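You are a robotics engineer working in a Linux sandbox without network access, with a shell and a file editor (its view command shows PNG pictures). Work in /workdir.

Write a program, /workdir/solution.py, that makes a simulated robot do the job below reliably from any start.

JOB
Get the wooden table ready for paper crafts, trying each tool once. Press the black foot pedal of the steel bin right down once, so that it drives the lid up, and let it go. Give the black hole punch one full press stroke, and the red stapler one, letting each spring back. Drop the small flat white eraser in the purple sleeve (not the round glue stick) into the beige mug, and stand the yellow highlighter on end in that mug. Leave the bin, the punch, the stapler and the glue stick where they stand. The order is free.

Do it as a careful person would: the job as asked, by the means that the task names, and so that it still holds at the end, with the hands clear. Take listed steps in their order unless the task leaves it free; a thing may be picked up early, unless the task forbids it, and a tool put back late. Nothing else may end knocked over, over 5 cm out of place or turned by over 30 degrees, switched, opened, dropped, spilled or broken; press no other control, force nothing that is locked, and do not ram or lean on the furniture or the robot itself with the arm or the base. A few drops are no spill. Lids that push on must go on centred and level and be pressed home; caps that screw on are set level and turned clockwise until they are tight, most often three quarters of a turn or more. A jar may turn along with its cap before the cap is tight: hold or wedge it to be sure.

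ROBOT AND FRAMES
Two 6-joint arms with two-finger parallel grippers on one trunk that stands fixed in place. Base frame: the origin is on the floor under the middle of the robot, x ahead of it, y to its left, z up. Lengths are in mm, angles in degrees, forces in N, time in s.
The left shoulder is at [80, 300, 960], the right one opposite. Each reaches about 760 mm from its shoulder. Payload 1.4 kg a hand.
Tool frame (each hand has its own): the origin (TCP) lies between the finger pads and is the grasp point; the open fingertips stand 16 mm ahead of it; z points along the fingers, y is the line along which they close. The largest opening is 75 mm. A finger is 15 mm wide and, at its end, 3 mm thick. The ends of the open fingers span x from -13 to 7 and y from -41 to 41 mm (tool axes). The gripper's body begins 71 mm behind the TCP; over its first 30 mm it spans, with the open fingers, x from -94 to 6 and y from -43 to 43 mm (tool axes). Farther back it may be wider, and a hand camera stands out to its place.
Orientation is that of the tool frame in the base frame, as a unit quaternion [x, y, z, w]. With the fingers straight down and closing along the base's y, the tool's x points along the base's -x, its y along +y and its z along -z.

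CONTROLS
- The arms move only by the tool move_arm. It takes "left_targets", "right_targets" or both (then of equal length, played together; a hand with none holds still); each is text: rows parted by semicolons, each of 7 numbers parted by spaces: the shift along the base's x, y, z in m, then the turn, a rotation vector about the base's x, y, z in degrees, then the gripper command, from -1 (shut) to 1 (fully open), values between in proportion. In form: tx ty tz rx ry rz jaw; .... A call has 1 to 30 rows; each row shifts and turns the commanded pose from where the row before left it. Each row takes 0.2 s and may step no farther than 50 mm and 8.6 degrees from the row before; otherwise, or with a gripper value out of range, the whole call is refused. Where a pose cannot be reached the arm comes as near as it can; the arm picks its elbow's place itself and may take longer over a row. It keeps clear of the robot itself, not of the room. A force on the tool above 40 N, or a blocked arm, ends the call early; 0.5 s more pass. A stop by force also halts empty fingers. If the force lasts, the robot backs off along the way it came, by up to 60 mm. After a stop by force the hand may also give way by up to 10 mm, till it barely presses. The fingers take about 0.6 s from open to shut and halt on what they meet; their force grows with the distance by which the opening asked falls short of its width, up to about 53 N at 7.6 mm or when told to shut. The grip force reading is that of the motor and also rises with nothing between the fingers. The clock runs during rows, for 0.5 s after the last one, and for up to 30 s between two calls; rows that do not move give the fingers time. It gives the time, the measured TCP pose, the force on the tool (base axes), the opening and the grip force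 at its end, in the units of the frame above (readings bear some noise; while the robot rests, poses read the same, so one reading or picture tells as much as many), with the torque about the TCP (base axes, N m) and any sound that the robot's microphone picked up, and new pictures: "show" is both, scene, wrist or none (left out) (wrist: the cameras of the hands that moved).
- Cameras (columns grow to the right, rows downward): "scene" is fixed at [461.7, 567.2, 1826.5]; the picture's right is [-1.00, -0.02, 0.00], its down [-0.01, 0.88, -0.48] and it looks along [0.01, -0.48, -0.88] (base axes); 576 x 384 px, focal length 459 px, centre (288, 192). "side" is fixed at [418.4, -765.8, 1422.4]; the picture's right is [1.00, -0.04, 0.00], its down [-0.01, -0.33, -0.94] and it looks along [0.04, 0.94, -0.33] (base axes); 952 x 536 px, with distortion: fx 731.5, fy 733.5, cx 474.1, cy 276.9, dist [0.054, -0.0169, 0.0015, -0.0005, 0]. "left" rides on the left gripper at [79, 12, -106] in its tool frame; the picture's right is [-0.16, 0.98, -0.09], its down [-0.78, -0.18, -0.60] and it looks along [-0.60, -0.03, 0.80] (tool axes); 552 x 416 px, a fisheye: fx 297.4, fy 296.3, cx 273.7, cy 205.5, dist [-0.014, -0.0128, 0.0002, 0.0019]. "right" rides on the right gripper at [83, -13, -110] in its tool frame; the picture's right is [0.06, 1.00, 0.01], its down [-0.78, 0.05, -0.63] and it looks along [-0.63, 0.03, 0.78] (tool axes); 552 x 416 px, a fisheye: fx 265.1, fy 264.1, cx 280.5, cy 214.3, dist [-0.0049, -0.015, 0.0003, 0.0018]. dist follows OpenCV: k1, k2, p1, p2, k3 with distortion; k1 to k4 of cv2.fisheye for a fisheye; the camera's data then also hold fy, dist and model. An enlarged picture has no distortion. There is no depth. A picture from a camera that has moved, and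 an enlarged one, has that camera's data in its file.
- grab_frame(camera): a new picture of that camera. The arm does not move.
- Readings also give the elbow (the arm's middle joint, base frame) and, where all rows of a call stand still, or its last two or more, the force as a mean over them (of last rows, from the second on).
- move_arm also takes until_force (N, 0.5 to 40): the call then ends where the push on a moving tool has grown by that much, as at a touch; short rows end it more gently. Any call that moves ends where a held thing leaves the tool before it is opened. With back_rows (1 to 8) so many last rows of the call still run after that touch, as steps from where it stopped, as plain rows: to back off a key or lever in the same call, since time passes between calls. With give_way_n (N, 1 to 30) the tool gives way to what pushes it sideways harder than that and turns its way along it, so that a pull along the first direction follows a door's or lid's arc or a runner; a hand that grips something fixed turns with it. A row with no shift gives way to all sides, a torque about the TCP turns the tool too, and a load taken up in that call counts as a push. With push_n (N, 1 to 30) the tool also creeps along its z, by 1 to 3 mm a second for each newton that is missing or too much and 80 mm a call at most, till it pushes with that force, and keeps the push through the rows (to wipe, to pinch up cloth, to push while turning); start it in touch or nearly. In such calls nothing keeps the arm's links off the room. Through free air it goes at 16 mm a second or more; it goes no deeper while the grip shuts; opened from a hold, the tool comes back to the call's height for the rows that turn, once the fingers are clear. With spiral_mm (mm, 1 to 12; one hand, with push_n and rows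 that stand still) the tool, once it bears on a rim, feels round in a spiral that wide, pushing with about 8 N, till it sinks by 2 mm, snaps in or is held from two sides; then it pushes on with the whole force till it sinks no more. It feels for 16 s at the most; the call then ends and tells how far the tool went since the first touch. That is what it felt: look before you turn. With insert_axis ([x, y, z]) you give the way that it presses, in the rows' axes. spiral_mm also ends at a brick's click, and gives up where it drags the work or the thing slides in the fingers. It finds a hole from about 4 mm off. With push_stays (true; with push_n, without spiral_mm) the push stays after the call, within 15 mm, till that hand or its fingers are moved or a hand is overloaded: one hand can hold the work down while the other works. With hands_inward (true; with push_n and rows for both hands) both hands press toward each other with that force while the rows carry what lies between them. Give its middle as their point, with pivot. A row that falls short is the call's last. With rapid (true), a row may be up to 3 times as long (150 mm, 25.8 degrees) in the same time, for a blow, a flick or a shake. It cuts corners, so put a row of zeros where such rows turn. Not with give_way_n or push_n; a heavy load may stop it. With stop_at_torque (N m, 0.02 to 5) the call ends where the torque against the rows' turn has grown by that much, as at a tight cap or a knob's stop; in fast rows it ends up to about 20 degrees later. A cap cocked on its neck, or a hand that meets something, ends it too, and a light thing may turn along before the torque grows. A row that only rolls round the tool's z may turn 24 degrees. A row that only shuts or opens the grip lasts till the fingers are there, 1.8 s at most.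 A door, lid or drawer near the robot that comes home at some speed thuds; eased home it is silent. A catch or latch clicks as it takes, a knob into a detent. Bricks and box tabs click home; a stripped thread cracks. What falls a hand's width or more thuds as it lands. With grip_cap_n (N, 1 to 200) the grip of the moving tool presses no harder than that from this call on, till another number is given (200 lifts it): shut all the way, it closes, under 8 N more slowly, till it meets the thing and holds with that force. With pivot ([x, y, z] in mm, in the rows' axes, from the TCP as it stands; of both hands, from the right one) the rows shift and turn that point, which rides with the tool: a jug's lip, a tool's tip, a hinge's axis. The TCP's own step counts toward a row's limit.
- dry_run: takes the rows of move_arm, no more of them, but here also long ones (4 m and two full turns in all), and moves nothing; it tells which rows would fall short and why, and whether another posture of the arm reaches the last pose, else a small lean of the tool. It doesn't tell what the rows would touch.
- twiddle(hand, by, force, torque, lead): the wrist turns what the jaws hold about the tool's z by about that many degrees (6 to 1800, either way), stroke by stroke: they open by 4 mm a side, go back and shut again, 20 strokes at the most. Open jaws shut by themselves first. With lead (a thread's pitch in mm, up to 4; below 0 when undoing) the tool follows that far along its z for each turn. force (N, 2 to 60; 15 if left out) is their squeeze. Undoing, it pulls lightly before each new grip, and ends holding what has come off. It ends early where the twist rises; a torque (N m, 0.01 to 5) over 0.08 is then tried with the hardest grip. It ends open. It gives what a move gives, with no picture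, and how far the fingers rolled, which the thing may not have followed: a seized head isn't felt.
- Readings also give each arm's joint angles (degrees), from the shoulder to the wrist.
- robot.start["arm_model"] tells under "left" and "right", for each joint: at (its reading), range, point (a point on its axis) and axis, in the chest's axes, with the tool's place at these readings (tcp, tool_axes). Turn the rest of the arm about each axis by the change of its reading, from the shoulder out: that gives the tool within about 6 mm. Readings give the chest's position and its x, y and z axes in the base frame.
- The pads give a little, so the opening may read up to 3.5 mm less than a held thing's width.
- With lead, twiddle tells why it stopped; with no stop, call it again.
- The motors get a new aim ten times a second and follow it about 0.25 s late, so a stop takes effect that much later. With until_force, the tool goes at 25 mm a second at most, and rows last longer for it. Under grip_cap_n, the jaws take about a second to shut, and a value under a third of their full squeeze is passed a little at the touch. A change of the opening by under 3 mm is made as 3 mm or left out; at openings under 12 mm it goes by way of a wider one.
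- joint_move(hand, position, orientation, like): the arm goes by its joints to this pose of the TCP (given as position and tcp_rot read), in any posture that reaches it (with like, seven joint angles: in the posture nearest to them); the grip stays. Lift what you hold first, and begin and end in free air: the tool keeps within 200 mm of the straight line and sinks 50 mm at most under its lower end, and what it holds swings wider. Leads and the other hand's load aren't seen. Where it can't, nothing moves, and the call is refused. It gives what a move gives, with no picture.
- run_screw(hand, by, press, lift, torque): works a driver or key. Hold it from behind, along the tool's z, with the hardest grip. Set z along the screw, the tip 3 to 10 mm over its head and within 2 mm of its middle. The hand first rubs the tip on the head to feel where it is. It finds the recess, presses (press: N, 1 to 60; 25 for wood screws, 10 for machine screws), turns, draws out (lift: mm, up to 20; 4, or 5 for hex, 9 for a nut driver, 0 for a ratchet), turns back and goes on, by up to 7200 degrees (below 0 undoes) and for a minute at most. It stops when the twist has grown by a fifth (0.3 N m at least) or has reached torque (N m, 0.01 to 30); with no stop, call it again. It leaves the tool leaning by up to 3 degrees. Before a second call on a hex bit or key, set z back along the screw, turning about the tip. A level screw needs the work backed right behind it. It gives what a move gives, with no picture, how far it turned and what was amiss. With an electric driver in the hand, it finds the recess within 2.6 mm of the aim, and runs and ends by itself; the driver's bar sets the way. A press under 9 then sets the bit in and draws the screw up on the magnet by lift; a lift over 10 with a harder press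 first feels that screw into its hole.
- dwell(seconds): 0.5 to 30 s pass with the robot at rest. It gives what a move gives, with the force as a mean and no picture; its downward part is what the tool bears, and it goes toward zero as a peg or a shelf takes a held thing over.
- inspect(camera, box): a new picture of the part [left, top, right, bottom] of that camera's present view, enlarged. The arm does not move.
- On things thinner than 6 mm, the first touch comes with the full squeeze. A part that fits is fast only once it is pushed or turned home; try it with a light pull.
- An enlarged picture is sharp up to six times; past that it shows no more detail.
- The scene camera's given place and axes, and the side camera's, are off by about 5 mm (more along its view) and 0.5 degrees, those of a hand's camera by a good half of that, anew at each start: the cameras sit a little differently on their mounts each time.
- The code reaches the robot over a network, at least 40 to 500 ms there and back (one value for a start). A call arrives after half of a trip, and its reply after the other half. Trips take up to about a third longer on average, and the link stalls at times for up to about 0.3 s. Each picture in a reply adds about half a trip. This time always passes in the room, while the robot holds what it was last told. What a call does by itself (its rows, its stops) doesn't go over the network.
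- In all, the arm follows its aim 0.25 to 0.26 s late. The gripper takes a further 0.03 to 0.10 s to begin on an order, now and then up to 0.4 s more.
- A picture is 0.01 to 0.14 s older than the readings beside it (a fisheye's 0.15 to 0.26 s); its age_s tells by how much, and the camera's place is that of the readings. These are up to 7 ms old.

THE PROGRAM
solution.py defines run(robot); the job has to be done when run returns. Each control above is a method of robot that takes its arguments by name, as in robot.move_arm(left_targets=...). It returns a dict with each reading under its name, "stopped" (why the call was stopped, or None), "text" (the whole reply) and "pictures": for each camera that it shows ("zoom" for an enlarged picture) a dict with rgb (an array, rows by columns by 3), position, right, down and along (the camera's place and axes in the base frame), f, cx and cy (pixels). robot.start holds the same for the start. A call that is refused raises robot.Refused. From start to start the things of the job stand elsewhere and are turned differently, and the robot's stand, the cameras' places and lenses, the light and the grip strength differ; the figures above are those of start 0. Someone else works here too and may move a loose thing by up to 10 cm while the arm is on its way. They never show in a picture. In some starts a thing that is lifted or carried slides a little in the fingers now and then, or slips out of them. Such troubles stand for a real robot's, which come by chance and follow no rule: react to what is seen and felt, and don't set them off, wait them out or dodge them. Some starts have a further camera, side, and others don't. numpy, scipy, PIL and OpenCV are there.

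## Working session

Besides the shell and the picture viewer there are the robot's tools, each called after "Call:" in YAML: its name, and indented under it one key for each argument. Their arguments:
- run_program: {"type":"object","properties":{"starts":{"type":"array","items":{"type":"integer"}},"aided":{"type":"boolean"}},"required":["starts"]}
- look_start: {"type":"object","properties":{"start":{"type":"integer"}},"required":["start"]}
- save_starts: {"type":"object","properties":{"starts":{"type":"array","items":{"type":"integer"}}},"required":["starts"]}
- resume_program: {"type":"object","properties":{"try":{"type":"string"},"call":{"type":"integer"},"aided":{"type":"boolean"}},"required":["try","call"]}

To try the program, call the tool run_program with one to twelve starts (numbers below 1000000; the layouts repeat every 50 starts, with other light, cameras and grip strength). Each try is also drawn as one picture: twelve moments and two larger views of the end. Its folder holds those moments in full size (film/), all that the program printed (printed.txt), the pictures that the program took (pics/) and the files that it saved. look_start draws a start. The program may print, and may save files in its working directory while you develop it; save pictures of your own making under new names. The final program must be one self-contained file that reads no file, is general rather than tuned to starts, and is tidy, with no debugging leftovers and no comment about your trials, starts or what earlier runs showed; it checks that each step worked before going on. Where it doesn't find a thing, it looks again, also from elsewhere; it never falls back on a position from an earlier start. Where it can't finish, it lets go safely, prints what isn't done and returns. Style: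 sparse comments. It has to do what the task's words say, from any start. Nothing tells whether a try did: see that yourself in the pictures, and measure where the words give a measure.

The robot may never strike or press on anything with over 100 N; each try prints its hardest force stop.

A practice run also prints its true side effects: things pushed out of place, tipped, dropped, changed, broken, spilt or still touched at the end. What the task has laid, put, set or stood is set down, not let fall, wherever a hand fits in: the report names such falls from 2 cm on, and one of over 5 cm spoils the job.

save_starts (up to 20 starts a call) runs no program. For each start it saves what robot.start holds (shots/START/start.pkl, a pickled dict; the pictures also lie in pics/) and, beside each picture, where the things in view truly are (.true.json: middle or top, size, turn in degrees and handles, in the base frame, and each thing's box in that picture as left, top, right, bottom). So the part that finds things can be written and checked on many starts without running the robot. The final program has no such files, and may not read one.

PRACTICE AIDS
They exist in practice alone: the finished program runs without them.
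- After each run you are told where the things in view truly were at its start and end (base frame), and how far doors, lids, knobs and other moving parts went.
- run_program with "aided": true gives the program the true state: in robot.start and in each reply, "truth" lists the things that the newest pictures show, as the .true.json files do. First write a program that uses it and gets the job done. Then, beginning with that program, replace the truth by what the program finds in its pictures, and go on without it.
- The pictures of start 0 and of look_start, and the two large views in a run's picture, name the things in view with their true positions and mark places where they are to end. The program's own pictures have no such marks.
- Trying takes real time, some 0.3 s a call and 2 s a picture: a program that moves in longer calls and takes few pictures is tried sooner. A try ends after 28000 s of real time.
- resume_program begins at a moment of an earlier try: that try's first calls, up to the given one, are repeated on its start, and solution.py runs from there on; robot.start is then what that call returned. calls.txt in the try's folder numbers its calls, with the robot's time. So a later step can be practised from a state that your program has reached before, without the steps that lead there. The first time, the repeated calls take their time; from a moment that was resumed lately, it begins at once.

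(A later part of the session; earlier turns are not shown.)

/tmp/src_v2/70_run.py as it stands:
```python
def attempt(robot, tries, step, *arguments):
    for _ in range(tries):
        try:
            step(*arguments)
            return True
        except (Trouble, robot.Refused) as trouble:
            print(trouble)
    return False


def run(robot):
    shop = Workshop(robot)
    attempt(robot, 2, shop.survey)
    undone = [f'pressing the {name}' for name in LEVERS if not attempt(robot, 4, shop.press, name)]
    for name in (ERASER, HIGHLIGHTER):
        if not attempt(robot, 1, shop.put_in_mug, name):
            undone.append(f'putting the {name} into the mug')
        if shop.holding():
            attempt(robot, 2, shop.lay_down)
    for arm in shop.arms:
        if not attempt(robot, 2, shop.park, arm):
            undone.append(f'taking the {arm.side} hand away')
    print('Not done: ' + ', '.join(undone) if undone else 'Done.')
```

```bash
cd /workdir && cat src/60_job.py src/70_run.py
```

```text
# The job.

NEEDED = [STAPLER, HIGHLIGHTER, ERASER, MUG, PUNCH, BIN]
GENTLE_GRIP, FIRM_GRIP, MOST_FORCE = 6, 30, 29
MOST_LAG, BRIEF_LAG = 35 * DEG, 46 * DEG
FLEX = .08


class Workshop:
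    def __init__(self, robot):
        self.robot = robot
        self.arms = [Arm(robot, side) for side in ('left', 'right')]
        self.scene = Scene(self.arms)
        self.planner = Planner(self.scene)
        self.fixed = [camera for camera in ('scene', 'side') if camera in robot.start['pictures']]
        self.random = np.random.default_rng(0)
        self.held, self.misses, self.gone_from = None, [], {}
        for arm in self.arms:
            self.scene.add_view(arm.side, robot.start['pictures'][arm.side])
        self.scene.forget_views()

    def travel(self, arm, goal):
        for other in self.arms:
            if other is not arm:
                self.park(other)
        arm.travel(goal, self.planner.obstacles(arm) + [self.scene.table_block()])

    def park(self, arm):
        if length(arm.command - PARKED) > .01:
            arm.travel(PARKED + arm.offsets, self.planner.obstacles(arm) + [self.scene.table_block()])

    # Looking.

    def picture(self, camera):
        view = self.scene.add_view(camera, self.robot.grab_frame(camera=camera)['pictures'][camera])
        self.scene.fit([view], self.scene.things.values())
        return view

    def close_ups(self, point, radius):
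        views = []
        for camera in self.fixed:
            whole = View(self.robot.start['pictures'][camera], None)
            size, pixel = np.array([whole.width, whole.height]), whole.project(point)
            if (pixel > 0).all() and (pixel < size).all():
                half = np.minimum(radius / whole.grain(point) * size / whole.height, size / 2)
                centre = np.clip(pixel, half, size - half)
                reply = self.robot.inspect(camera=camera, box=np.r_[centre - half, centre + half].astype(int).tolist())
                views.append(self.scene.add_view(camera, reply['pictures']['zoom']))
        self.scene.fit(views, self.scene.things.values())
        return views

    def viewpoint(self, arm, point, steep):
        """A free posture in which the hand's camera looks past the fingers at the point, from a new side."""
        q = self.random.uniform(LOWEST + 6 * DEG, HIGHEST - 6 * DEG, (60000, 6)) * [0, 1, 1, 1, .7, 1]
        sights = np.array([[-.42, 0, .9]])
        if steep:
            sights = self.random.uniform([-.34, -.8, .9], [-.15, .8, .9], (len(q), 3))
            sights[:, 0] -= self.random.uniform(size=len(q)) * sights[:, 1] ** 2
        p, R = arm.pose(q)
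        eye, ahead = p + R @ arm.camera, (R @ unit(sights)[..., None])[..., 0]
        distance = (eye[:, 2] - point[2]) / np.maximum(-ahead[:, 2], .01)
        met, wanted = eye + distance[:, None] * ahead - arm.root, point - arm.root
        q[:, 0] = np.arctan2(wanted[1], wanted[0]) - np.arctan2(met[:, 1], met[:, 0])
        cost = distance / 200 + 3 * ahead[:, 2] + 10 * steep * length(ahead[:, :2]) + .25 * length(q - arm.aim)
        useful = (abs(length(met[:, :2]) - length(wanted[:2])) < 25) & (distance > 190) & (arm.slack(q) > 4)
        useful &= np.minimum(eye[:, 0], p[:, 0]) > arm.root[0] + 150
        q, cost = q[useful], cost[useful]
        p, R = arm.pose(q)
        for view in self.scene.views:
            cost += 1.5 * np.exp(-(length(p + R @ arm.camera - view.eye) / 120) ** 2)
        roof = self.scene.table_block()._replace(top=self.scene.table + 80)
        cost[arm.room(q, self.planner.obstacles(arm) + [roof], arm.jaws, arm.load) < 40] = np.inf
        return q[cost.argmin()] if np.isfinite(cost).any() else arm.aim

    def glance(self, arm):
        arm.rest(.6)
        return self.picture(arm.side)

    def look_at(self, arm, point, steep=False):
        self.travel(arm, self.viewpoint(arm, point, steep))
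        return self.glance(arm)

    def arms_near(self, point):
        nearest, other = sorted(self.arms, key=lambda arm: length(point - arm.root))
        busy = [arm for arm in self.arms if len(arm.load)]
        return busy or [nearest] + [other] * int(length(point - other.root) < 850)

    def survey(self):
        scene = self.scene
        for arm in self.arms:
            arm.shift(max(1010 - arm.pose(arm.aim)[0][2], 1) * UP, 40)
            arm.follow(PARKED)
        for camera in self.fixed:
            self.picture(camera)
        spots = [place for name in NEEDED[:4] for _, _, place in scene.leads(name, 1)]
        middle = np.r_[np.median(spots or [[500, 0]], axis=0), scene.table]
        leftward = unit(np.cross(UP, middle))
        looks = [(arm, middle) for arm in self.arms_near(middle)]
        looks += [(self.arms_near(middle + d * leftward)[0], middle + d * leftward) for d in (-300, -150, 150)]
        for arm, point in sorted(looks, key=lambda look: look[0].side, reverse=True):
            self.look_at(arm, point)
        missing = [name for name in NEEDED if not scene.find(name)]
        for name in missing[::-1]:
            self.search(name)
        for name, d in ((GLUE, 100), (NAPKINS, 0)):
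            if not scene.find(name):
                beyond = middle + 180 * np.cross(leftward, UP) + d * leftward
                self.look_at(self.arms_near(beyond)[0], beyond)
                scene.find(name)
        scene.fit(scene.views, scene.things.values())

    def search(self, name, near=None):
        """Looks for a thing from more and more places."""
        scene = self.scene
        for attempt in range(7):
            leads = [place for _, _, place in scene.leads(name, 2)]
            if near is not None and attempt < 3:
                place = near[:2]
            elif leads and attempt % 3 < 2:
                place = leads[attempt // 3 % len(leads)]
            else:
                place = self.arms[attempt % 2].root[:2] + 500 * turn(2, self.random.uniform(-.9, .9))[:2, 0]
            point = np.r_[place, scene.table]
            arms = self.arms_near(point)
            self.look_at(arms[attempt % 2 % len(arms)], point)
            if attempt in (0, 3):
                self.close_ups(point, 200)
            if scene.find(name):
                return True
        return False

    def locate(self, name, near=None):
        if name not in self.scene.things and not self.scene.find(name) and not self.search(name, near):
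            raise Trouble(f'the {name} is not to be seen')

    def all_in_place(self, arm, name, strict):
        """Checks from where the hand waits that nothing has been moved, and finds again what has."""
        scene = self.scene
        scene.forget_views()
        self.glance(arm)
        self.picture(self.fixed[0])
        if scene.votes(name) < 1 or min(map(scene.votes, scene.things)) < 0:
            for camera in self.fixed[1:]:
                self.picture(camera)
        in_place = True
        for other, thing in list(scene.things.items()):
            if scene.votes(other) < (strict and other == name):
                del scene.things[other]
                if other == name:
                    self.locate(name, thing.place)
                    in_place = False
                elif scene.find(other):
                    in_place &= length(scene.things[other].place[:2] - thing.place[:2]) < 8
                else:
                    scene.things[other] = thing
        return in_place

    def still_there(self, arm, name):
        """A last look before the hand acts. A thing that has gone is forgotten, but only once from each place."""
        scene, place = self.scene, self.scene.things[name].place[:2]
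        scene.forget_views()
        for camera in [arm.side] + self.fixed:
            scene.add_view(camera, self.robot.grab_frame(camera=camera)['pictures'][camera])
            if scene.votes(name, 8) > 0:
                break
        if scene.votes(name, 8) < 0 and length(place - self.gone_from.get(name, np.inf)) > 8:
            self.gone_from[name] = place
            del scene.things[name]
        scene.forget_views()
        return name in scene.things

    def find_again(self, name, near):
        scene = self.scene
        scene.forget_views()
        self.look_at(self.arms_near(near)[0], np.r_[near[:2], scene.table])
        for camera in self.fixed:
            self.picture(camera)
        return scene.find(name)

    def look_into_mug(self, arm, name):
        scene = self.scene
        scene.forget_views()
        floor = scene.things[MUG].point(scene.table, z=MUG_FLOOR)
        for attempt in range(3):
            steep = name == ERASER or attempt == 0
            for view in self.close_ups(floor + 60 * UP, 110) if attempt == 1 else [self.look_at(arm, floor, steep)]:
                shown = scene.shows_in_mug(view, name)
                if name == ERASER and (shown or attempt == 0):
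                    self.planner.in_mug = [scene.on_mug_floor(view, name)]
                if shown:
                    return True
        return False

    # Acting.

    def approach(self, name, make_plan):
        for attempt in range(4):
            self.locate(name)
            plan = make_plan()
            if not np.isfinite(plan.cost):
                raise Trouble(f'no hand can get at the {name}')
            plan.arm.jaws = plan.opening
            self.travel(plan.arm, plan.way(self.scene.table)[0])
            if self.all_in_place(plan.arm, name, strict=attempt == 0):
                return plan
        raise Trouble(f'the place of the {name} stays uncertain')

    def press(self, name):
        scene, stroke = self.scene, LEVERS[name].stroke
        plan = self.approach(name, lambda: self.planner.press(name, 7 * self.misses.count(name)))
        arm, way, touch = plan.arm, plan.way(scene.table), plan.goal(scene.table)
        arm.follow(way[1], step=15)
        arm.sink_to(touch + 8 * UP, 0)
        if not self.still_there(arm, name):
            arm.follow(way[0], step=15)
            self.find_again(name, touch)
            raise Trouble(f'the {name} has been moved')
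        arm.slide_to(touch - 3 * UP, 6)
        aims, travels, home = [way[0], way[1], arm.aim], [0, 0], False
        try:
            home = self.bear_down(plan, touch, aims, travels)
            if home:
                arm.rest(1)
            arm.follow(*aims[-2:2:-2], *aims[2::-1], step=16)
        except (Trouble, self.robot.Refused) as trouble:
            print(trouble)
        if travels[-1] < (.45 if home else .7) * stroke:
            self.misses.append(name)
            raise Trouble(f'the {name} went down by only {travels[-1]:.0f} mm')

    def bear_down(self, plan, touch, aims, travels):
        """Raises the force step by step till the lever yields no more, or returns False if the fingers slide off."""
        arm, (forward, aside, _) = plan.arm, turn(2, plan.thing.place[2]).T
        lever, top = LEVERS[plan.thing.shape.name], np.r_[touch[:2], min(arm.pose(arm.q)[0][2], touch[2] + 2)]

        def pressing(force, deeper=0):
            q = arm.joints(arm.pose(arm.q)[0] - 1.5 * slip - deeper * UP, plan.turns)
            return arm.strained(q, force * (left * lever.slope * forward - UP - slip / 70))

        left, slip = 1, (arm.pose(arm.q)[0] - top) * [1, 1, 0]
        for force in np.arange(3.5, MOST_FORCE, 2.5):
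            lag = angle_between(arm.pose(pressing(force))[1], arm.pose(arm.q)[1])
            aims.append(pressing(force * min(MOST_LAG / lag, 1)))
            if lag > MOST_LAG:
                # An arm that stays farther behind its aim counts as blocked, so the last push is a brief one.
                peak = pressing(min(force * BRIEF_LAG / lag, force * (1.05 + left), MOST_FORCE), left * lever.stroke)
                arm.follow(peak, peak, peak, peak, aims[-1], step=20)
            else:
                arm.follow(aims[-1], step=12)
            moved = arm.pose(arm.q + FLEX * (arm.q - arm.aim))[0] - top
            left = np.clip(1 + moved[2] / lever.stroke, 0, 1)
            slip = moved * [1, 1, 0] - (1 - left) * lever.drift * forward
            if max(abs(slip @ np.c_[forward, aside]) - lever.leeway) > force / 8 or -moved[2] > lever.stroke + 14:
                return False
            travels.append(-moved[2])
            if lag > MOST_LAG or travels[-3] > max(.75 * lever.stroke, travels[-1] - 2.5):
                break
        return True

    def holding(self):
        if self.held:
            arm, size = self.held.arm, SIZES[self.held.hold.name]
            if arm.jaws > 0 or not size.height - 6 < arm.opening < size.width + 5:
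                self.held, arm.load = None, NOTHING
        return self.held is not None

    def take(self, name, detour):
        scene = self.scene
        plan = self.approach(name, lambda: self.planner.pick(name, detour))
        arm, way, goal = plan.arm, plan.way(scene.table), plan.goal(scene.table) - 2 * UP
        arm.follow(way[1], step=15)
        arm.sink_to(goal, 5)
        if self.still_there(arm, name):
            del scene.things[name]
            if arm.pose(arm.q)[0][2] > goal[2] + 4:
                arm.grip(plan.opening - GRASP_PLAY + 8)
                arm.sink_to(goal, 0)
            self.held, arm.load = plan, plan.hold.balls()
            # A gentle grip shuts slowly, so a thing that lies askew turns into line without being flicked.
            arm.grip(0, grip_cap_n=GENTLE_GRIP)
            arm.grip(0, grip_cap_n=FIRM_GRIP)
            if not self.holding() and arm.opening > 2:
                arm.grip(plan.opening)
        arm.follow(*way[-2::-1], step=15)
        if not self.holding():
            self.find_again(name, goal)
            raise Trouble(f'the {name} is not in the hand')

    def let_go(self, plan, into=None):
        arm, name, way, deeper = plan.arm, plan.hold.name, plan.way(self.scene.table), 0 if into else 2
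        arm.follow(*way[:-1], step=15)
        arm.sink_to(plan.goal(self.scene.table) - deeper * UP, deeper)
        miss = arm.pose(arm.q)[0] - plan.goal(self.scene.table)
        if miss[2] > 7:
            arm.shift((miss[2] - 4) * UP, 6)
        if not into or self.still_there(arm, into) and length(miss) < 25:
            arm.grip(RELEASE_OPENING[name])
        kept = self.holding()
        arm.follow(*way[-2::-1], step=12)
        if kept:
            self.held = self.held._replace(direct=length(miss) < 25)
            raise Trouble(f'the {name} did not go into the {into}')

    def lay_down(self):
        plan = self.planner.lay(self.held.arm, self.held.hold)
        if not np.isfinite(plan.cost):
            plan = self.held
        self.travel(plan.arm, plan.way(self.scene.table)[0])
        self.let_go(plan)

    def deliver(self):
        """Takes the held thing to the mug; if it has shifted badly in the fingers, it is laid down instead."""
        scene, planner, arm = self.scene, self.planner, self.held.arm
        for _ in range(3):
            plan = self.approach(MUG, lambda: planner.deliver(arm, self.held.hold))
            if not self.holding():
                raise Trouble(f'the {plan.hold.name} has slipped out')
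            if plan.hold.name == ERASER:
                return self.let_go(plan, MUG)
            self.close_ups(arm.pose(arm.q)[0] - 40 * UP, 130)
            hold = scene.in_hand(arm, plan.hold)
            if length(hold.balls() - plan.hold.balls()).max() < 4:
                break
            self.held, arm.load = self.held._replace(hold=hold), hold.balls()
            if planner.deliver(arm, hold).cost > plan.cost + 50:
                return self.lay_down()
        self.let_go(plan, MUG)

    def put_in_mug(self, name):
        scene = self.scene
        self.locate(MUG)
        self.locate(name)
        for attempt in range(8):
            mug = scene.things[MUG].point(scene.table)
            try:
                if not self.holding():
                    self.take(name, 50 + 15 * attempt)
                if self.held.direct:
                    self.deliver()
                else:
                    self.lay_down()
            except (Trouble, self.robot.Refused) as trouble:
                print(trouble)
            arm = max(self.arms, key=lambda arm: length(arm.command - PARKED))
            hand, lost = arm.pose(arm.q)[0], not self.holding() and name not in scene.things
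            if MUG not in scene.things and not self.find_again(MUG, mug):
                self.locate(MUG, mug)
            off_mug = length(hand[:2] - scene.things[MUG].place[:2])
            if lost and off_mug < 110 and self.look_into_mug(arm, name):
                return
            if lost and not self.find_again(name, hand) and not self.search(name, hand):
                if name != ERASER or off_mug > 30:
                    raise Trouble(f'the {name} is not to be seen')
                print(f"the {name} left the hand over the mug and shows nowhere else, so the mug's wall hides it")
                return
        raise Trouble(f'the {name} did not get into the mug')


def attempt(tries, step, *arguments):
    """Whatever goes wrong in one step, the others are still done and the hands are taken away."""
    for _ in range(tries):
        try:
            step(*arguments)
            return True
        except Exception as trouble:
            print(trouble)
    return False


def run(robot):
    shop = Workshop(robot)
    attempt(2, shop.survey)
    undone = [f'pressing the {name}' for name in LEVERS if not attempt(4, shop.press, name)]
    for name in (ERASER, HIGHLIGHTER):
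        if not attempt(1, shop.put_in_mug, name):
            undone.append(f'putting the {name} into the mug')
        if shop.holding():
            attempt(2, shop.lay_down)
    for arm in shop.arms:
        if not attempt(2, shop.park, arm):
            undone.append(f'taking the {arm.side} hand away')
    print('Not done: ' + ', '.join(undone) if undone else 'Done.')
```

```bash
cd /workdir && cat src/10_head.py src/30_arm.py; cat dev/pressonly.py dev/drift.py dev/trav.py dev/ed.py mk.sh
```

```text
"""Press the pedal, the punch and the stapler, and put the eraser and the highlighter into the mug.

Outlines of simple solid models are matched to all pictures in one least-squares fit, which gives the
things' places, the table's height and the errors of the cameras and joints together. Units: mm, rad, N.
"""
import itertools
from collections import namedtuple

import cv2
import numpy as np
from scipy.linalg import block_diag
from scipy.spatial import ConvexHull
from scipy.spatial.transform import Rotation

UP = np.array([0., 0., 1.])
DEG = np.pi / 180


class Trouble(Exception):
    """A step did not work."""


def turn(axis, angle):
    angle = np.asarray(angle, float)
    i, j = (axis + 1) % 3, (axis + 2) % 3
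    R = np.zeros(angle.shape + (3, 3))
    R[..., axis, axis] = 1
    R[..., i, i] = R[..., j, j] = np.cos(angle)
    R[..., j, i] = np.sin(angle)
    R[..., i, j] = -np.sin(angle)
    return R


def angle_between(A, B):
    return np.arccos(np.clip(((A * B).sum((-1, -2)) - 1) / 2, -1, 1))


def length(v):
    return np.sqrt(np.square(v).sum(-1))


def unit(v):
    return v / (length(v)[..., None] + 1e-12)


def grid(*axes):
    return np.stack(np.meshgrid(*axes, indexing='ij'), -1).reshape(-1, len(axes)).astype(float)


def disc_grid(radius, step):
    axis = step * np.arange(-int(radius / step), int(radius / step) + 1)
    points = grid(axis, axis)
    return points[length(points) <= radius]


class Block(namedtuple('Block', 'x y yaw a b corner top wall bottom', defaults=[0, 0])):
    """An upright prism with rounded corners, or a tube if it has a wall."""

    def footprint(self):
        return self._replace(top=1e4, wall=0, bottom=0)

    def gap(self, points):
        dx, dy = points[..., 0] - self.x, points[..., 1] - self.y
        u = np.abs(dx * np.cos(self.yaw) + dy * np.sin(self.yaw)) - self.a + self.corner
        v = np.abs(dy * np.cos(self.yaw) - dx * np.sin(self.yaw)) - self.b + self.corner
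        side = corner_distance(u, v) - self.corner
        if self.wall:
            side = np.maximum(side, -side - self.wall)
        return corner_distance(side, np.maximum(points[..., 2] - self.top, self.bottom - points[..., 2]))


def corner_distance(u, v):
    return np.sqrt(np.maximum(u, 0) ** 2 + np.maximum(v, 0) ** 2) + np.minimum(np.maximum(u, v), 0)


# Arms. The joints are azimuth, shoulder, elbow, and the wrist's pitch, yaw and roll.

UPPER_ARM, FOREARM, WRIST = 264., np.array([245., 0., 60.]), 74.
WRIST_IN_TOOL = np.array([-44., 0., -166.3])
TOOL_AXES = turn(1, np.pi / 2)
TIP = np.array([0., 0., 16.])
WIDEST, FINGER_WIDTH = 75, 13
STIFFNESS = np.array([80., 80., 80., 10., 10., 10.]) * 1000
LOWEST = np.array([-140, -60, 22, -88, -88, -118]) * DEG
HIGHEST = np.array([140, 118, 175, 88, 88, 118]) * DEG
PARKED = np.array([0, -35, 120, 55, 0, 0]) * DEG
TRUNK = [Block(0, 0, 0, 130, 410, 0, 910), Block(-60, 0, 0, 60, 60, 60, 2000)]

# The hand as balls (x, y, z, radius) in the tool frame; a finger's y counts from its pad.
FINGER = np.array([(-1, 2, 11, 5), (0, 3, 1, 7), (-11, 3, 0, 7), (-2, 5, -12, 9), (-20, 4, -12, 9), (-3, 8, -25, 11),
                   (-18, 7, -25, 10), (-33, 6, -26, 10), (-5, 13, -39, 14), (-26, 12, -39, 13), (-45, 9, -40, 12),
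                   (-7, 18, -55, 17), (-32, 17, -55, 16), (-57, 14, -55, 15), (-80, 12, -68, 14)], float)
PALM = np.r_[grid((-10, -44, -78), (-28, 0, 28), [-76], [17]), grid([-44], [0], (-95, -130, -165), [33])]
NOTHING = np.zeros((0, 4))


class Arm:
    """Poses and joint angles are true ones: what is read, plus the offsets that the pictures reveal."""

    def __init__(self, robot, side):
        self.robot, self.side = robot, side
        self.root = self.nominal_root = np.array([60., 300. if side == 'left' else -300., 960.])
        self.offsets = np.zeros(6)
        self.load = NOTHING
        self.read(robot.start)
        self.command, self.jaws = self.reading, self.opening
        p, R = self.pose(self.reading)
        self.camera = (robot.start['pictures'][side]['position'] - p) @ R
        self.bracket = np.array([(*self.camera + [7, 0, -9] + t * ([-20, 0, -125] - self.camera), radius)
                                 for t, radius in ((0, 17), (.25, 10), (.5, 10), (.75, 10))])

    @property
    def q(self):
        return self.reading + self.offsets

    @property
    def aim(self):
        return self.command + self.offsets

    def links(self, q):
        A = turn(2, q[..., 0])
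        shoulder = self.root + 20 * A[..., 0]
        elbow = shoulder + UPPER_ARM * (A @ turn(1, q[..., 1]))[..., 2]
        B = A @ turn(1, q[..., 1] + q[..., 2] - np.pi / 2)
        knuckle = elbow + B @ FOREARM
        C = B @ turn(1, q[..., 3])
        wrist = knuckle + WRIST * C[..., 0]
        R = C @ turn(2, q[..., 4]) @ turn(0, q[..., 5]) @ TOOL_AXES
        return wrist - R @ WRIST_IN_TOOL, R, [wrist + 65 * C[..., 2], *np.linspace(knuckle, elbow, 5)]

    def pose(self, q):
        return self.links(q)[:2]

    def joints(self, p, R, least_bend=0):
        wrist = p + R @ WRIST_IN_TOOL - self.root
        azimuth = np.arctan2(wrist[..., 1], wrist[..., 0])
        M = turn(2, -azimuth) @ R @ TOOL_AXES.T
        pitch = np.arctan2(-M[..., 2, 0], M[..., 0, 0])
        yaw = np.arcsin(np.clip(M[..., 1, 0], -1, 1))
        roll = np.arctan2(-M[..., 1, 2], M[..., 1, 1])
        r = length(wrist[..., :2]) - 20 - WRIST * np.cos(pitch)
        z = wrist[..., 2] + WRIST * np.sin(pitch)
        fore = length(FOREARM)
        stretch = (r * r + z * z - UPPER_ARM ** 2 - fore ** 2) / (2 * UPPER_ARM * fore)
        bend = np.arccos(np.clip(stretch, -1, np.cos(least_bend)))
        shoulder = np.arctan2(r, z) - np.arctan2(fore * np.sin(bend), UPPER_ARM + fore * np.cos(bend))
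        elbow = bend + np.arctan2(FOREARM[2], FOREARM[0])
        return np.stack([azimuth, shoulder, elbow, pitch - shoulder - elbow + np.pi / 2, yaw, roll], -1)

    def nearest_joints(self, p, R):
        return np.clip(self.joints(p, R, 9 * DEG), LOWEST + self.offsets, HIGHEST + self.offsets)

    def strained(self, q, force):
        """The aim at which the joints' springs press the fingertips with this force."""
        here, beside = (p + R @ TIP for p, R in (self.pose(q[..., None, :] + d * np.eye(6)) for d in (0, 1e-4)))
        return q + (beside - here) / 1e-4 @ force / STIFFNESS

    def slack(self, q):
        return np.minimum(q - self.offsets - LOWEST, HIGHEST + self.offsets - q).min(-1) / DEG

    def orientations(self, point):
        azimuth = np.arctan2(point[1] - self.root[1], point[0] - self.root[0])
        pitch, yaw, roll = grid(range(0, 101, 5), range(-60, 61, 10), range(-120, 121, 15)).T * DEG
        return turn(2, azimuth) @ turn(1, pitch) @ turn(2, yaw) @ turn(0, roll) @ TOOL_AXES

    def balls(self, q, opening, load=NOTHING):
        finger = FINGER + [0, opening / 2, 0, 0]
        hand = np.r_[finger, finger * [1, -1, 1, 1], PALM, self.bracket, load]
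        p, R, forearm = self.links(q)
        centres = np.concatenate([p[..., None, :] + hand[:, :3] @ R.swapaxes(-1, -2), np.stack(forearm, -2)], -2)
        return centres, np.r_[hand[:, 3], [48] * len(forearm)]

    def room(self, q, blocks, opening, load=NOTHING, touched=()):
        """The least gap to the blocks; toward the fingertips, less of a gap to the touched ones is enough."""
        centres, radii = self.balls(q, opening, load)
        grace = np.maximum(20 - length(centres - centres[..., :1, :]) / 6, 0)
        grace[..., len(FINGER):2 * len(FINGER)] = grace[..., :len(FINGER)]
        gaps = np.full(centres.shape[:-1], np.inf)
        for block, extra in [(block, 0) for block in blocks] + [(block, grace) for block in touched]:
            gaps = np.minimum(gaps, block.gap(centres) + extra)
        return (gaps - radii).min(-1)

    def awkwardness(self, ways, blocks, opening, load=NOTHING, touched=()):
        """A cost for each way (stations by ways by joints), infinite where it is out of reach or too tight."""
        slack = self.slack(ways).min(0)
        cost = 2 * np.maximum(10 - slack, 0) + 3 * np.abs(ways[-1, :, 4:]).sum(1)
        cost[slack < 2] = np.inf
        able = np.isfinite(cost)
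        if able.any():
            room = self.room(ways[:, able], blocks, opening, load, touched).min(0)
            cost[able] += np.where(room > -4, np.maximum(20 - room, 0) ** 2 / 4 + 40 * np.maximum(2 - room, 0), np.inf)
        return cost

    def read(self, reply):
        R = Rotation.from_quat(reply[self.side + '_tcp_rot']).as_matrix()
        self.reading = self.joints(reply[self.side + '_position'] + (self.root - self.nominal_root), R)
        self.opening, self.posture = reply[self.side + '_opening'], reply[self.side + '_joint angles']

    def rest(self, seconds):
        self.read(self.robot.dwell(seconds=seconds))

    def drive(self, stations, step, **options):
        """Moves the aim through these joint angles, by at most so many mm a row; tells why if it halts."""
        commands = [self.command]
        for station in stations:
            way = np.linspace(commands[-1], station - self.offsets, 600)
            p, R = self.pose(way)
            effort = np.maximum(length(np.diff(p, axis=0)) / step, angle_between(R[1:], R[:-1]) / (step * .19 * DEG))
            effort = np.r_[0, np.cumsum(effort + 1e-9)]
            commands += list(way[np.searchsorted(effort, np.linspace(0, effort[-1], int(effort[-1]) + 2)[1:])])
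        p, R = self.pose(np.array(commands))
        turns = Rotation.from_matrix(R[1:] @ R[:-1].swapaxes(1, 2)).as_rotvec() / DEG
        rows = [' '.join(f'{v:.6f}' for v in (*shift / 1000, *twist, min(2 * self.jaws / WIDEST - 1, 1)))
                for shift, twist in zip(np.diff(p, axis=0), turns)]
        for first in range(0, len(rows), 30):
            reply = self.robot.move_arm(**{self.side + '_targets': '; '.join(rows[first:first + 30])}, **options)
            self.read(reply)
            if reply['stopped'] or 'out of reach' in reply['text']:
                self.command = self.reading
                return reply['stopped'] or 'fell short of its aim'
            self.command = commands[min(first + 30, len(rows))]
        return None

    def follow(self, *stations, step=40, **options):
        halt = self.drive(stations, step, **options)
        if halt:
            self.get_clear()
            raise Trouble(f'the {self.side} arm {halt}')

    def get_clear(self):
        """Rises after a halt. Rows are relative, so only a move to an absolute pose makes the aim known again."""
        way = self.line(50 * UP, 15)
        self.drive(way, 15)
        p, R = self.pose(way[-1] - self.offsets)
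        reply = self.robot.joint_move(hand=self.side, position=(p - self.root + self.nominal_root).tolist(),
                                      orientation=Rotation.from_matrix(R).as_quat().tolist(), like=self.posture)
        self.read(reply)
        self.command = self.reading if reply['stopped'] else way[-1] - self.offsets

    def line(self, by, step):
        p, R = self.pose(self.aim)
        return self.nearest_joints(np.linspace(p, p + by, int(length(by) / (.9 * step)) + 2)[1:], R)

    def shift(self, by, step=15):
        self.follow(*self.line(by, step), step=step)

    def slide_to(self, goal, step=15):
        """Goes straight to the goal, making up for the present lag behind the aim."""
        self.shift(goal - self.pose(self.q)[0], step)

    def sink_to(self, goal, most=10):
        """Goes to a goal below, and aims up to so much deeper while the tool stays above it."""
        self.slide_to(goal, 10)
        for _ in range(3):
            miss = goal - self.pose(self.q)[0]
            miss = np.clip(miss, [-4, -4, -most], [4, 4, 0])
            if length(miss) < 1.5:
                break
            most += miss[2]
            self.shift(miss, 6)

    def grip(self, opening, **options):
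        self.jaws = opening
        self.follow(self.aim, self.aim, **options)

    def travel(self, goal, blocks):
        """Goes through free air, by way of two more postures if the direct way is too tight."""
        ends, opening, random = np.array([self.aim, goal]), max(self.jaws, self.opening), np.random.default_rng(0)
        places, rooms = self.pose(ends)[0], self.room(ends, blocks, opening, self.load)

        def free(a, b, margin):
            way = np.linspace(a, b, 36)
            needed = (rooms - 2 + length(self.pose(way)[0][..., None, :] - places) / 8).min(-1)
            return (self.room(way, blocks, opening, self.load) >= np.minimum(needed, margin)).all(0)

        def exits(end, margin):
            drawn_in, onward = (PARKED - end) * [0, 1, 1, 1, .5, 0], ends.mean(0) - end
            steps = random.uniform(size=(200, 2)) @ [drawn_in, onward] + random.normal(0, .25, (200, 6))
            q = end + np.linspace(0, 1, 200)[:, None] ** .7 * steps
            return q[(self.slack(q) >= min(2, self.slack(end))) & free(end, q, margin)]

        if free(*ends, 25):
            return self.follow(goal)
        for margin in (25, 12, 5):
            routes = np.array(list(itertools.product(ends[:1], exits(ends[0], margin), exits(goal, margin), [goal])))
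            spans = length(np.diff(routes, axis=1)) + length(np.diff(self.pose(routes)[0], axis=1)) / 150
            thinned = (np.linspace(0, 1, 1200) ** 2 * (len(routes) - 1)).astype(int)
            for batch in np.split(routes[np.argsort(spans.sum(1))[thinned]], 20):
                usable = batch[free(batch[:, 1], batch[:, 2], margin)]
                if len(usable):
                    return self.follow(*usable[0, 1:])
        raise Trouble(f'the {self.side} arm has no free way')



def _run(robot):
    shop = Workshop(robot)
    shop.survey()
    for name in ONLY: attempt(3, shop.press, name)
def _joints(r, a, *x, **k):
    if LOG.get('plan'): note('        q', a.q / DEG, 'aim-q', (a.aim - a.q) / DEG, 'T', LOG['last'].get(a.side + '_wrist_torque'), LOG['last'].get(a.side + '_joint angles'))
hook(Arm, 'follow', None, _joints)
exec(open('dev/lab.py').read())
import re
st=pickle.load(open('runs/043_start430/log.pkl','rb'))['start'];arm=Arm(types.SimpleNamespace(start=st),'left')
num=lambda s:np.array(s.split(),float)
rows={n:[] for n in LEVERS}
for f in sorted(glob.glob('runs/0*/notes.txt')):
    if int(f[5:8])<int(sys.argv[1]): continue
    L=open(f).read().split('\n');yaw={};cur=None
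    for l in L:
        m=re.search(r'find (.*?) \[(.*?)\]',l)
        if m: yaw[m[1]]=num(m[2])[2]
        m=re.search(r'plan (bin|hole punch|stapler) (\w+) cost (\d+) tilt (\d+) bank (-?\d+).*\[(.*?)\]',l)
        if m: cur=m[1];R=turn(2,-yaw[cur])@arm.pose(num(m[6])*DEG)[1];at=[];bank=int(m[5])
        m=re.search(r'at \[(.*?)\] rot (\d+) lag (\d+) aimz \S+ open (\S+) \[.*?\] (\S+) .*F=\[(.*)\]',l)
        if m and cur and m[6]: at.append((num(m[1]),int(m[3]),float(m[4]),m[5],num(m[6])[-1]))
        if 'depths' in l and cur:
            if at: rows[cur].append((f[5:-10],R,bank,at,'SLID' in l))
            cur=None
for n,rs in rows.items():
    print(n,len(rs));X=[];Y=[]
    for f,R,bank,at,sl in rs:
        z=R[:,2];h=unit(z*[1,1,0]);first=at[0][0];last=at[-1][0]-[LEVERS[n].drift,0,0]
        c=np.cross(UP,h)
        X.append((tilt(R),bank,first@h,last@h,last@c,last[0],last[1],at[-1][1],at[-1][4],h[0],h[1],at[-1][2]))
    X=np.array(X);print(' tilt bank first_along last_along across x y lag F hx hy open');print(X.mean(0));print(X.std(0))
    for i in np.argsort(-np.hypot(X[:,5],X[:,6]))[:8]: print(rs[i][0],X[i],rs[i][4])
    for lo,hi in((0,30),(30,45),(45,55),(55,65),(65,90)):
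        k=(X[:,0]>=lo)&(X[:,0]<hi)
        if k.any():print(lo,hi,k.sum(),X[k,2:5].mean(0),X[k,2:5].std(0))
import glob,re,sys,numpy as np
np.set_printoptions(precision=1,suppress=True,linewidth=200)
D={};
for f in sorted(glob.glob('runs/0*/notes.txt')):
    if int(f[5:8])<int(sys.argv[1]): continue
    cur=None
    for l in open(f):
        m=re.search(r'plan (bin|hole punch|stapler) ',l)
        if m: cur=m[1];at=[]
        m=re.search(r'at \[(.*?)\] rot (\d+) lag (\d+) aimz \S+ open (\S+) \[.*?\] (\S+) .*F=\[(.*)\]',l)
        if m and cur and m[6] and m[5]!='None': at.append((float(m[5]),float(m[6].split()[-1])))
        m=re.search(r'depths .*\[(.*)\]',l)
        if m and cur:
            t=np.array(m[1].split(),float);n=min(len(t),len(at))
            if n: D.setdefault(cur,[]).append((f[5:-10],t[:n],np.array(at[:n])))
            cur=None
for n,s,full in (('bin',27,6.4),('hole punch',17,15.9),('stapler',15,8.9)):
    if n not in D: continue
    print(n,len(D[n]))
    for k in (.8,.9,1.0,1.1):
        a=[at[t>=k*s][0,0] for f,t,at in D[n] if (t>=k*s).any()];print(' ',k,len(a),np.sort(a)[:14])
    print('  force at full',np.percentile([at[at[:,0]>=full][0,1] for f,t,at in D[n] if (at[:,0]>=full).any()],[0,25,50,75,90,100]),'last',np.percentile([at[-1,1] for f,t,at in D[n]],[0,25,50,75,100]),'never',[(f,at[-1]) for f,t,at in D[n] if not (at[:,0]>=full).any()])
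def sub(f,a,b,n=1):
    s=open(f).read();assert a in s,(f,a);open(f,'w').write(s.replace(a,b) if n==0 else s.replace(a,b,n))
def between(f,a,b,new):
    s=open(f).read();i=s.index(a);j=s.index(b,i+1) if b else len(s);open(f,'w').write(s[:i]+new+s[j:])
#!/bin/sh
cd /workdir
if [ "$1" = final ]; then cat src/*.py > solution.py; else cat src/*.py dev/truth_things.py dev/logger.py > solution.py; fi
python3 -c "import solution" && wc -l solution.py
```

```bash
cd /workdir && cat dev/logger.py; ls; ls tries 2>/dev/null | tail -30
```

```text
import pickle, traceback
NO_SIDE = False
LOG = dict(views=[], truth={}, notes=[])
np.set_printoptions(precision=1, suppress=True, linewidth=190)
def note(*a):
    LOG['notes'].append(f"[{LOG.get('calls', 0)}|{len(LOG['views']) - 2}] " + ' '.join(map(str, a)))
def hook(cls, name, before=None, after=None):
    f = getattr(cls, name)
    def g(*a, **k):
        if before: before(*a, **k)
        r = f(*a, **k)
        if after: after(r, *a, **k)
        return r
    setattr(cls, name, g)
def _view(self, camera, picture):
    pic = dict(picture); pic['rgb'] = cv2.imencode('.png', picture['rgb'])[1]
    LOG['views'].append((camera, pic, [(a.reading.copy(), a.opening) for a in self.arms], dict(LOG['truth']), len(self.views), list(self.things), LOG.get('hold')))
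hook(Scene, 'add_view', _view)
def _err(sc, n):
    try:
        W, z = true_things(LOG['truth']); d = sc.things[n].place - W[n].place
        return f'err({d[0]:.0f},{d[1]:.0f},{sc.table - z:.0f},{(d[2] / DEG + 180) % 360 - 180:.0f})'
    except KeyError: return ''
hook(Scene, 'find', None, lambda r, s, n, *a: note('find', n, r and s.things[n].place, _err(s, n)))
hook(Workshop, 'all_in_place', None, lambda r, s, a, n, **k: note('in place', n, r, {k[:3]: s.scene.votes(k) for k in s.scene.things}, _err(s.scene, n)))
def _plan(p, s, n, *a):
    R = np.reshape(p.turns, (-1, 3, 3))[-1]; LOG['plan'] = p; LOG['scene'] = s.scene; LOG['hold'] = p.hold and tuple(p.hold)
    note('plan', n, p.arm.side, f'cost {p.cost:.0f} tilt {tilt(R):.0f} bank {np.arcsin(R[2, 1]) / DEG:.0f}', p.hold and round(p.hold.angle / DEG), p.direct, p.hold and f'inset {p.hold.middle[0] / np.cos(p.hold.angle):.0f}' or '', p.way(s.scene.table)[-1] / DEG)
hook(Workshop, 'approach', None, _plan)
def _moved(r, a, *x, **k):
    p = LOG.get('plan')
    if not p or p.arm is not a: return
    P, R = a.pose(a.q); d = P - p.goal(LOG['scene'].table)
    if length(d) > 60: return
    n = p.thing.shape.name; T = LOG['truth']; key = {BIN: 'trash can pedal', PUNCH: 'hole punch lever', STAPLER: 'stapler arm'}.get(n)
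    R0 = np.reshape(p.turns, (-1, 3, 3))[-1]
    extra = (T.get(key, {}).get('now'), T.get('trash can lid', {}).get('now') if n == BIN else '', f"F={np.array(LOG.get('forces', [])[1:])}") if key else ()
    note('   at', d @ turn(2, p.thing.place[2]), f'rot {angle_between(R, R0) / DEG:.0f} lag {angle_between(R, a.pose(a.aim)[1]) / DEG:.0f} aimz {a.pose(a.aim)[0][2] - P[2]:.0f} open {a.opening}', LOG['last'].get(a.side + '_ft_force'), *extra, LOG['last'].get('sound', ''))
    LOG['forces'] = []
hook(Arm, 'follow', None, _moved)
hook(Arm, 'rest', None, _moved)
hook(Arm, 'strained', lambda a, q, f: q.ndim == 1 and LOG.setdefault('forces', []).append(round(-f[2], 1)))
hook(Workshop, 'still_there', None, lambda r, s, a, n: r or note('GONE', n))
def _inhand(r, s, a, h):
    p, R = a.pose(a.q); T = LOG['truth']; e = ''
    if h.name in T and 'mug' in T:
        W, z = true_things(T); e = (T[h.name]['centre'] + np.r_[(s.things[MUG].place - W[MUG].place)[:2], s.table - z] - p) @ R
    note('in hand', h.name, h.middle, round(h.angle / DEG), '->', r.middle, round(r.angle / DEG), 'true', e)
hook(Scene, 'in_hand', None, _inhand)
def _floor(r, s, v, n):
    T = LOG['truth']; e = ''
    if n in T and 'mug' in T: e = np.r_[T[n]['centre'][:2] - true_things(T)[0][MUG].place[:2], T[n]['yaw'] % 360]
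    note('on floor', np.r_[r[:2], r[2] / DEG], 'true', e, 'eye', v.eye - s.things[MUG].point(s.table))
hook(Scene, 'on_mug_floor', None, _floor)
hook(Scene, 'shows_in_mug', None, lambda r, s, v, n: note('shows', n, r))
hook(Workshop, 'bear_down', None, lambda r, s, p, t, a, d: note('depths', p.thing.shape.name, '' if r else 'SLID', np.array(d[2:])))
hook(Workshop, 'lay_down', lambda s: (note('LAY'), LOG.pop('plan', 0)))
hook(Trouble, '__init__', lambda s, *a: note('TROUBLE', *a))

class Spy:
    def __init__(s, r):
        if NO_SIDE: r.start['pictures'].pop('side', 0)
        s.r = r; s.start = r.start; s.Refused = r.Refused; s.note(r.start); LOG['start'] = r.start; LOG['calls'] = 0
    def note(s, reply):
        LOG['calls'] = LOG.get('calls', 0) + 1
        for t in reply.get('truth') or []:
            o = LOG['truth'].get(t['name'])
            if o and 'size' in t and 'centre' in t and length(np.subtract(t['centre'], o['centre'])) > 1.5: note('      truth', t['name'], o['centre'], '->', t['centre'], t['yaw'], t['tilt'], t['foot_top_z'])
            LOG['truth'][t['name']] = t
        odd = [l for l in reply.get('text', '').split('\n') if l and not l.startswith(('left_', 'right_', 'chest', 'clock', 'taken')) and 'joints allow' not in l]
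        if odd: note('ODD', *odd)
        LOG['last'] = reply
        return reply
    def __getattr__(s, k):
        return lambda **kw: s.note(getattr(s.r, k)(**kw))

_run = run
def run(robot):
    try: _run(Spy(robot))
    except Exception: traceback.print_exc(limit=-3); note(traceback.format_exc())
    finally:
        LOG.pop('plan', 0); LOG.pop('scene', 0)
        pickle.dump(LOG, open('log.pkl', 'wb')); open('notes.txt', 'w').write('\n'.join(LOG['notes']) + '\n')
def _letgo(s, p, into=None):
    if into and p.hold.name == HIGHLIGHTER:
        up = -p.turns @ p.hold.axis; end = p.hold.middle + 61 * p.hold.axis
        note('STAND lean', up[-1, :2] / DEG, 'at top', up[0, :2] / DEG, 'foot', p.offsets[-1] + p.turns[-1] @ end, 'closing', p.turns[-1][:, 1], 'mug', p.thing.place[:2], 'holds', round(p.hold.angle / DEG), round(s.held.hold.angle / DEG))
hook(Workshop, 'let_go', _letgo)
cam.py
dev
kin.py
mk.sh
mont.py
pics
runs
shots
solution.py
src
start0
truths.py
view
```

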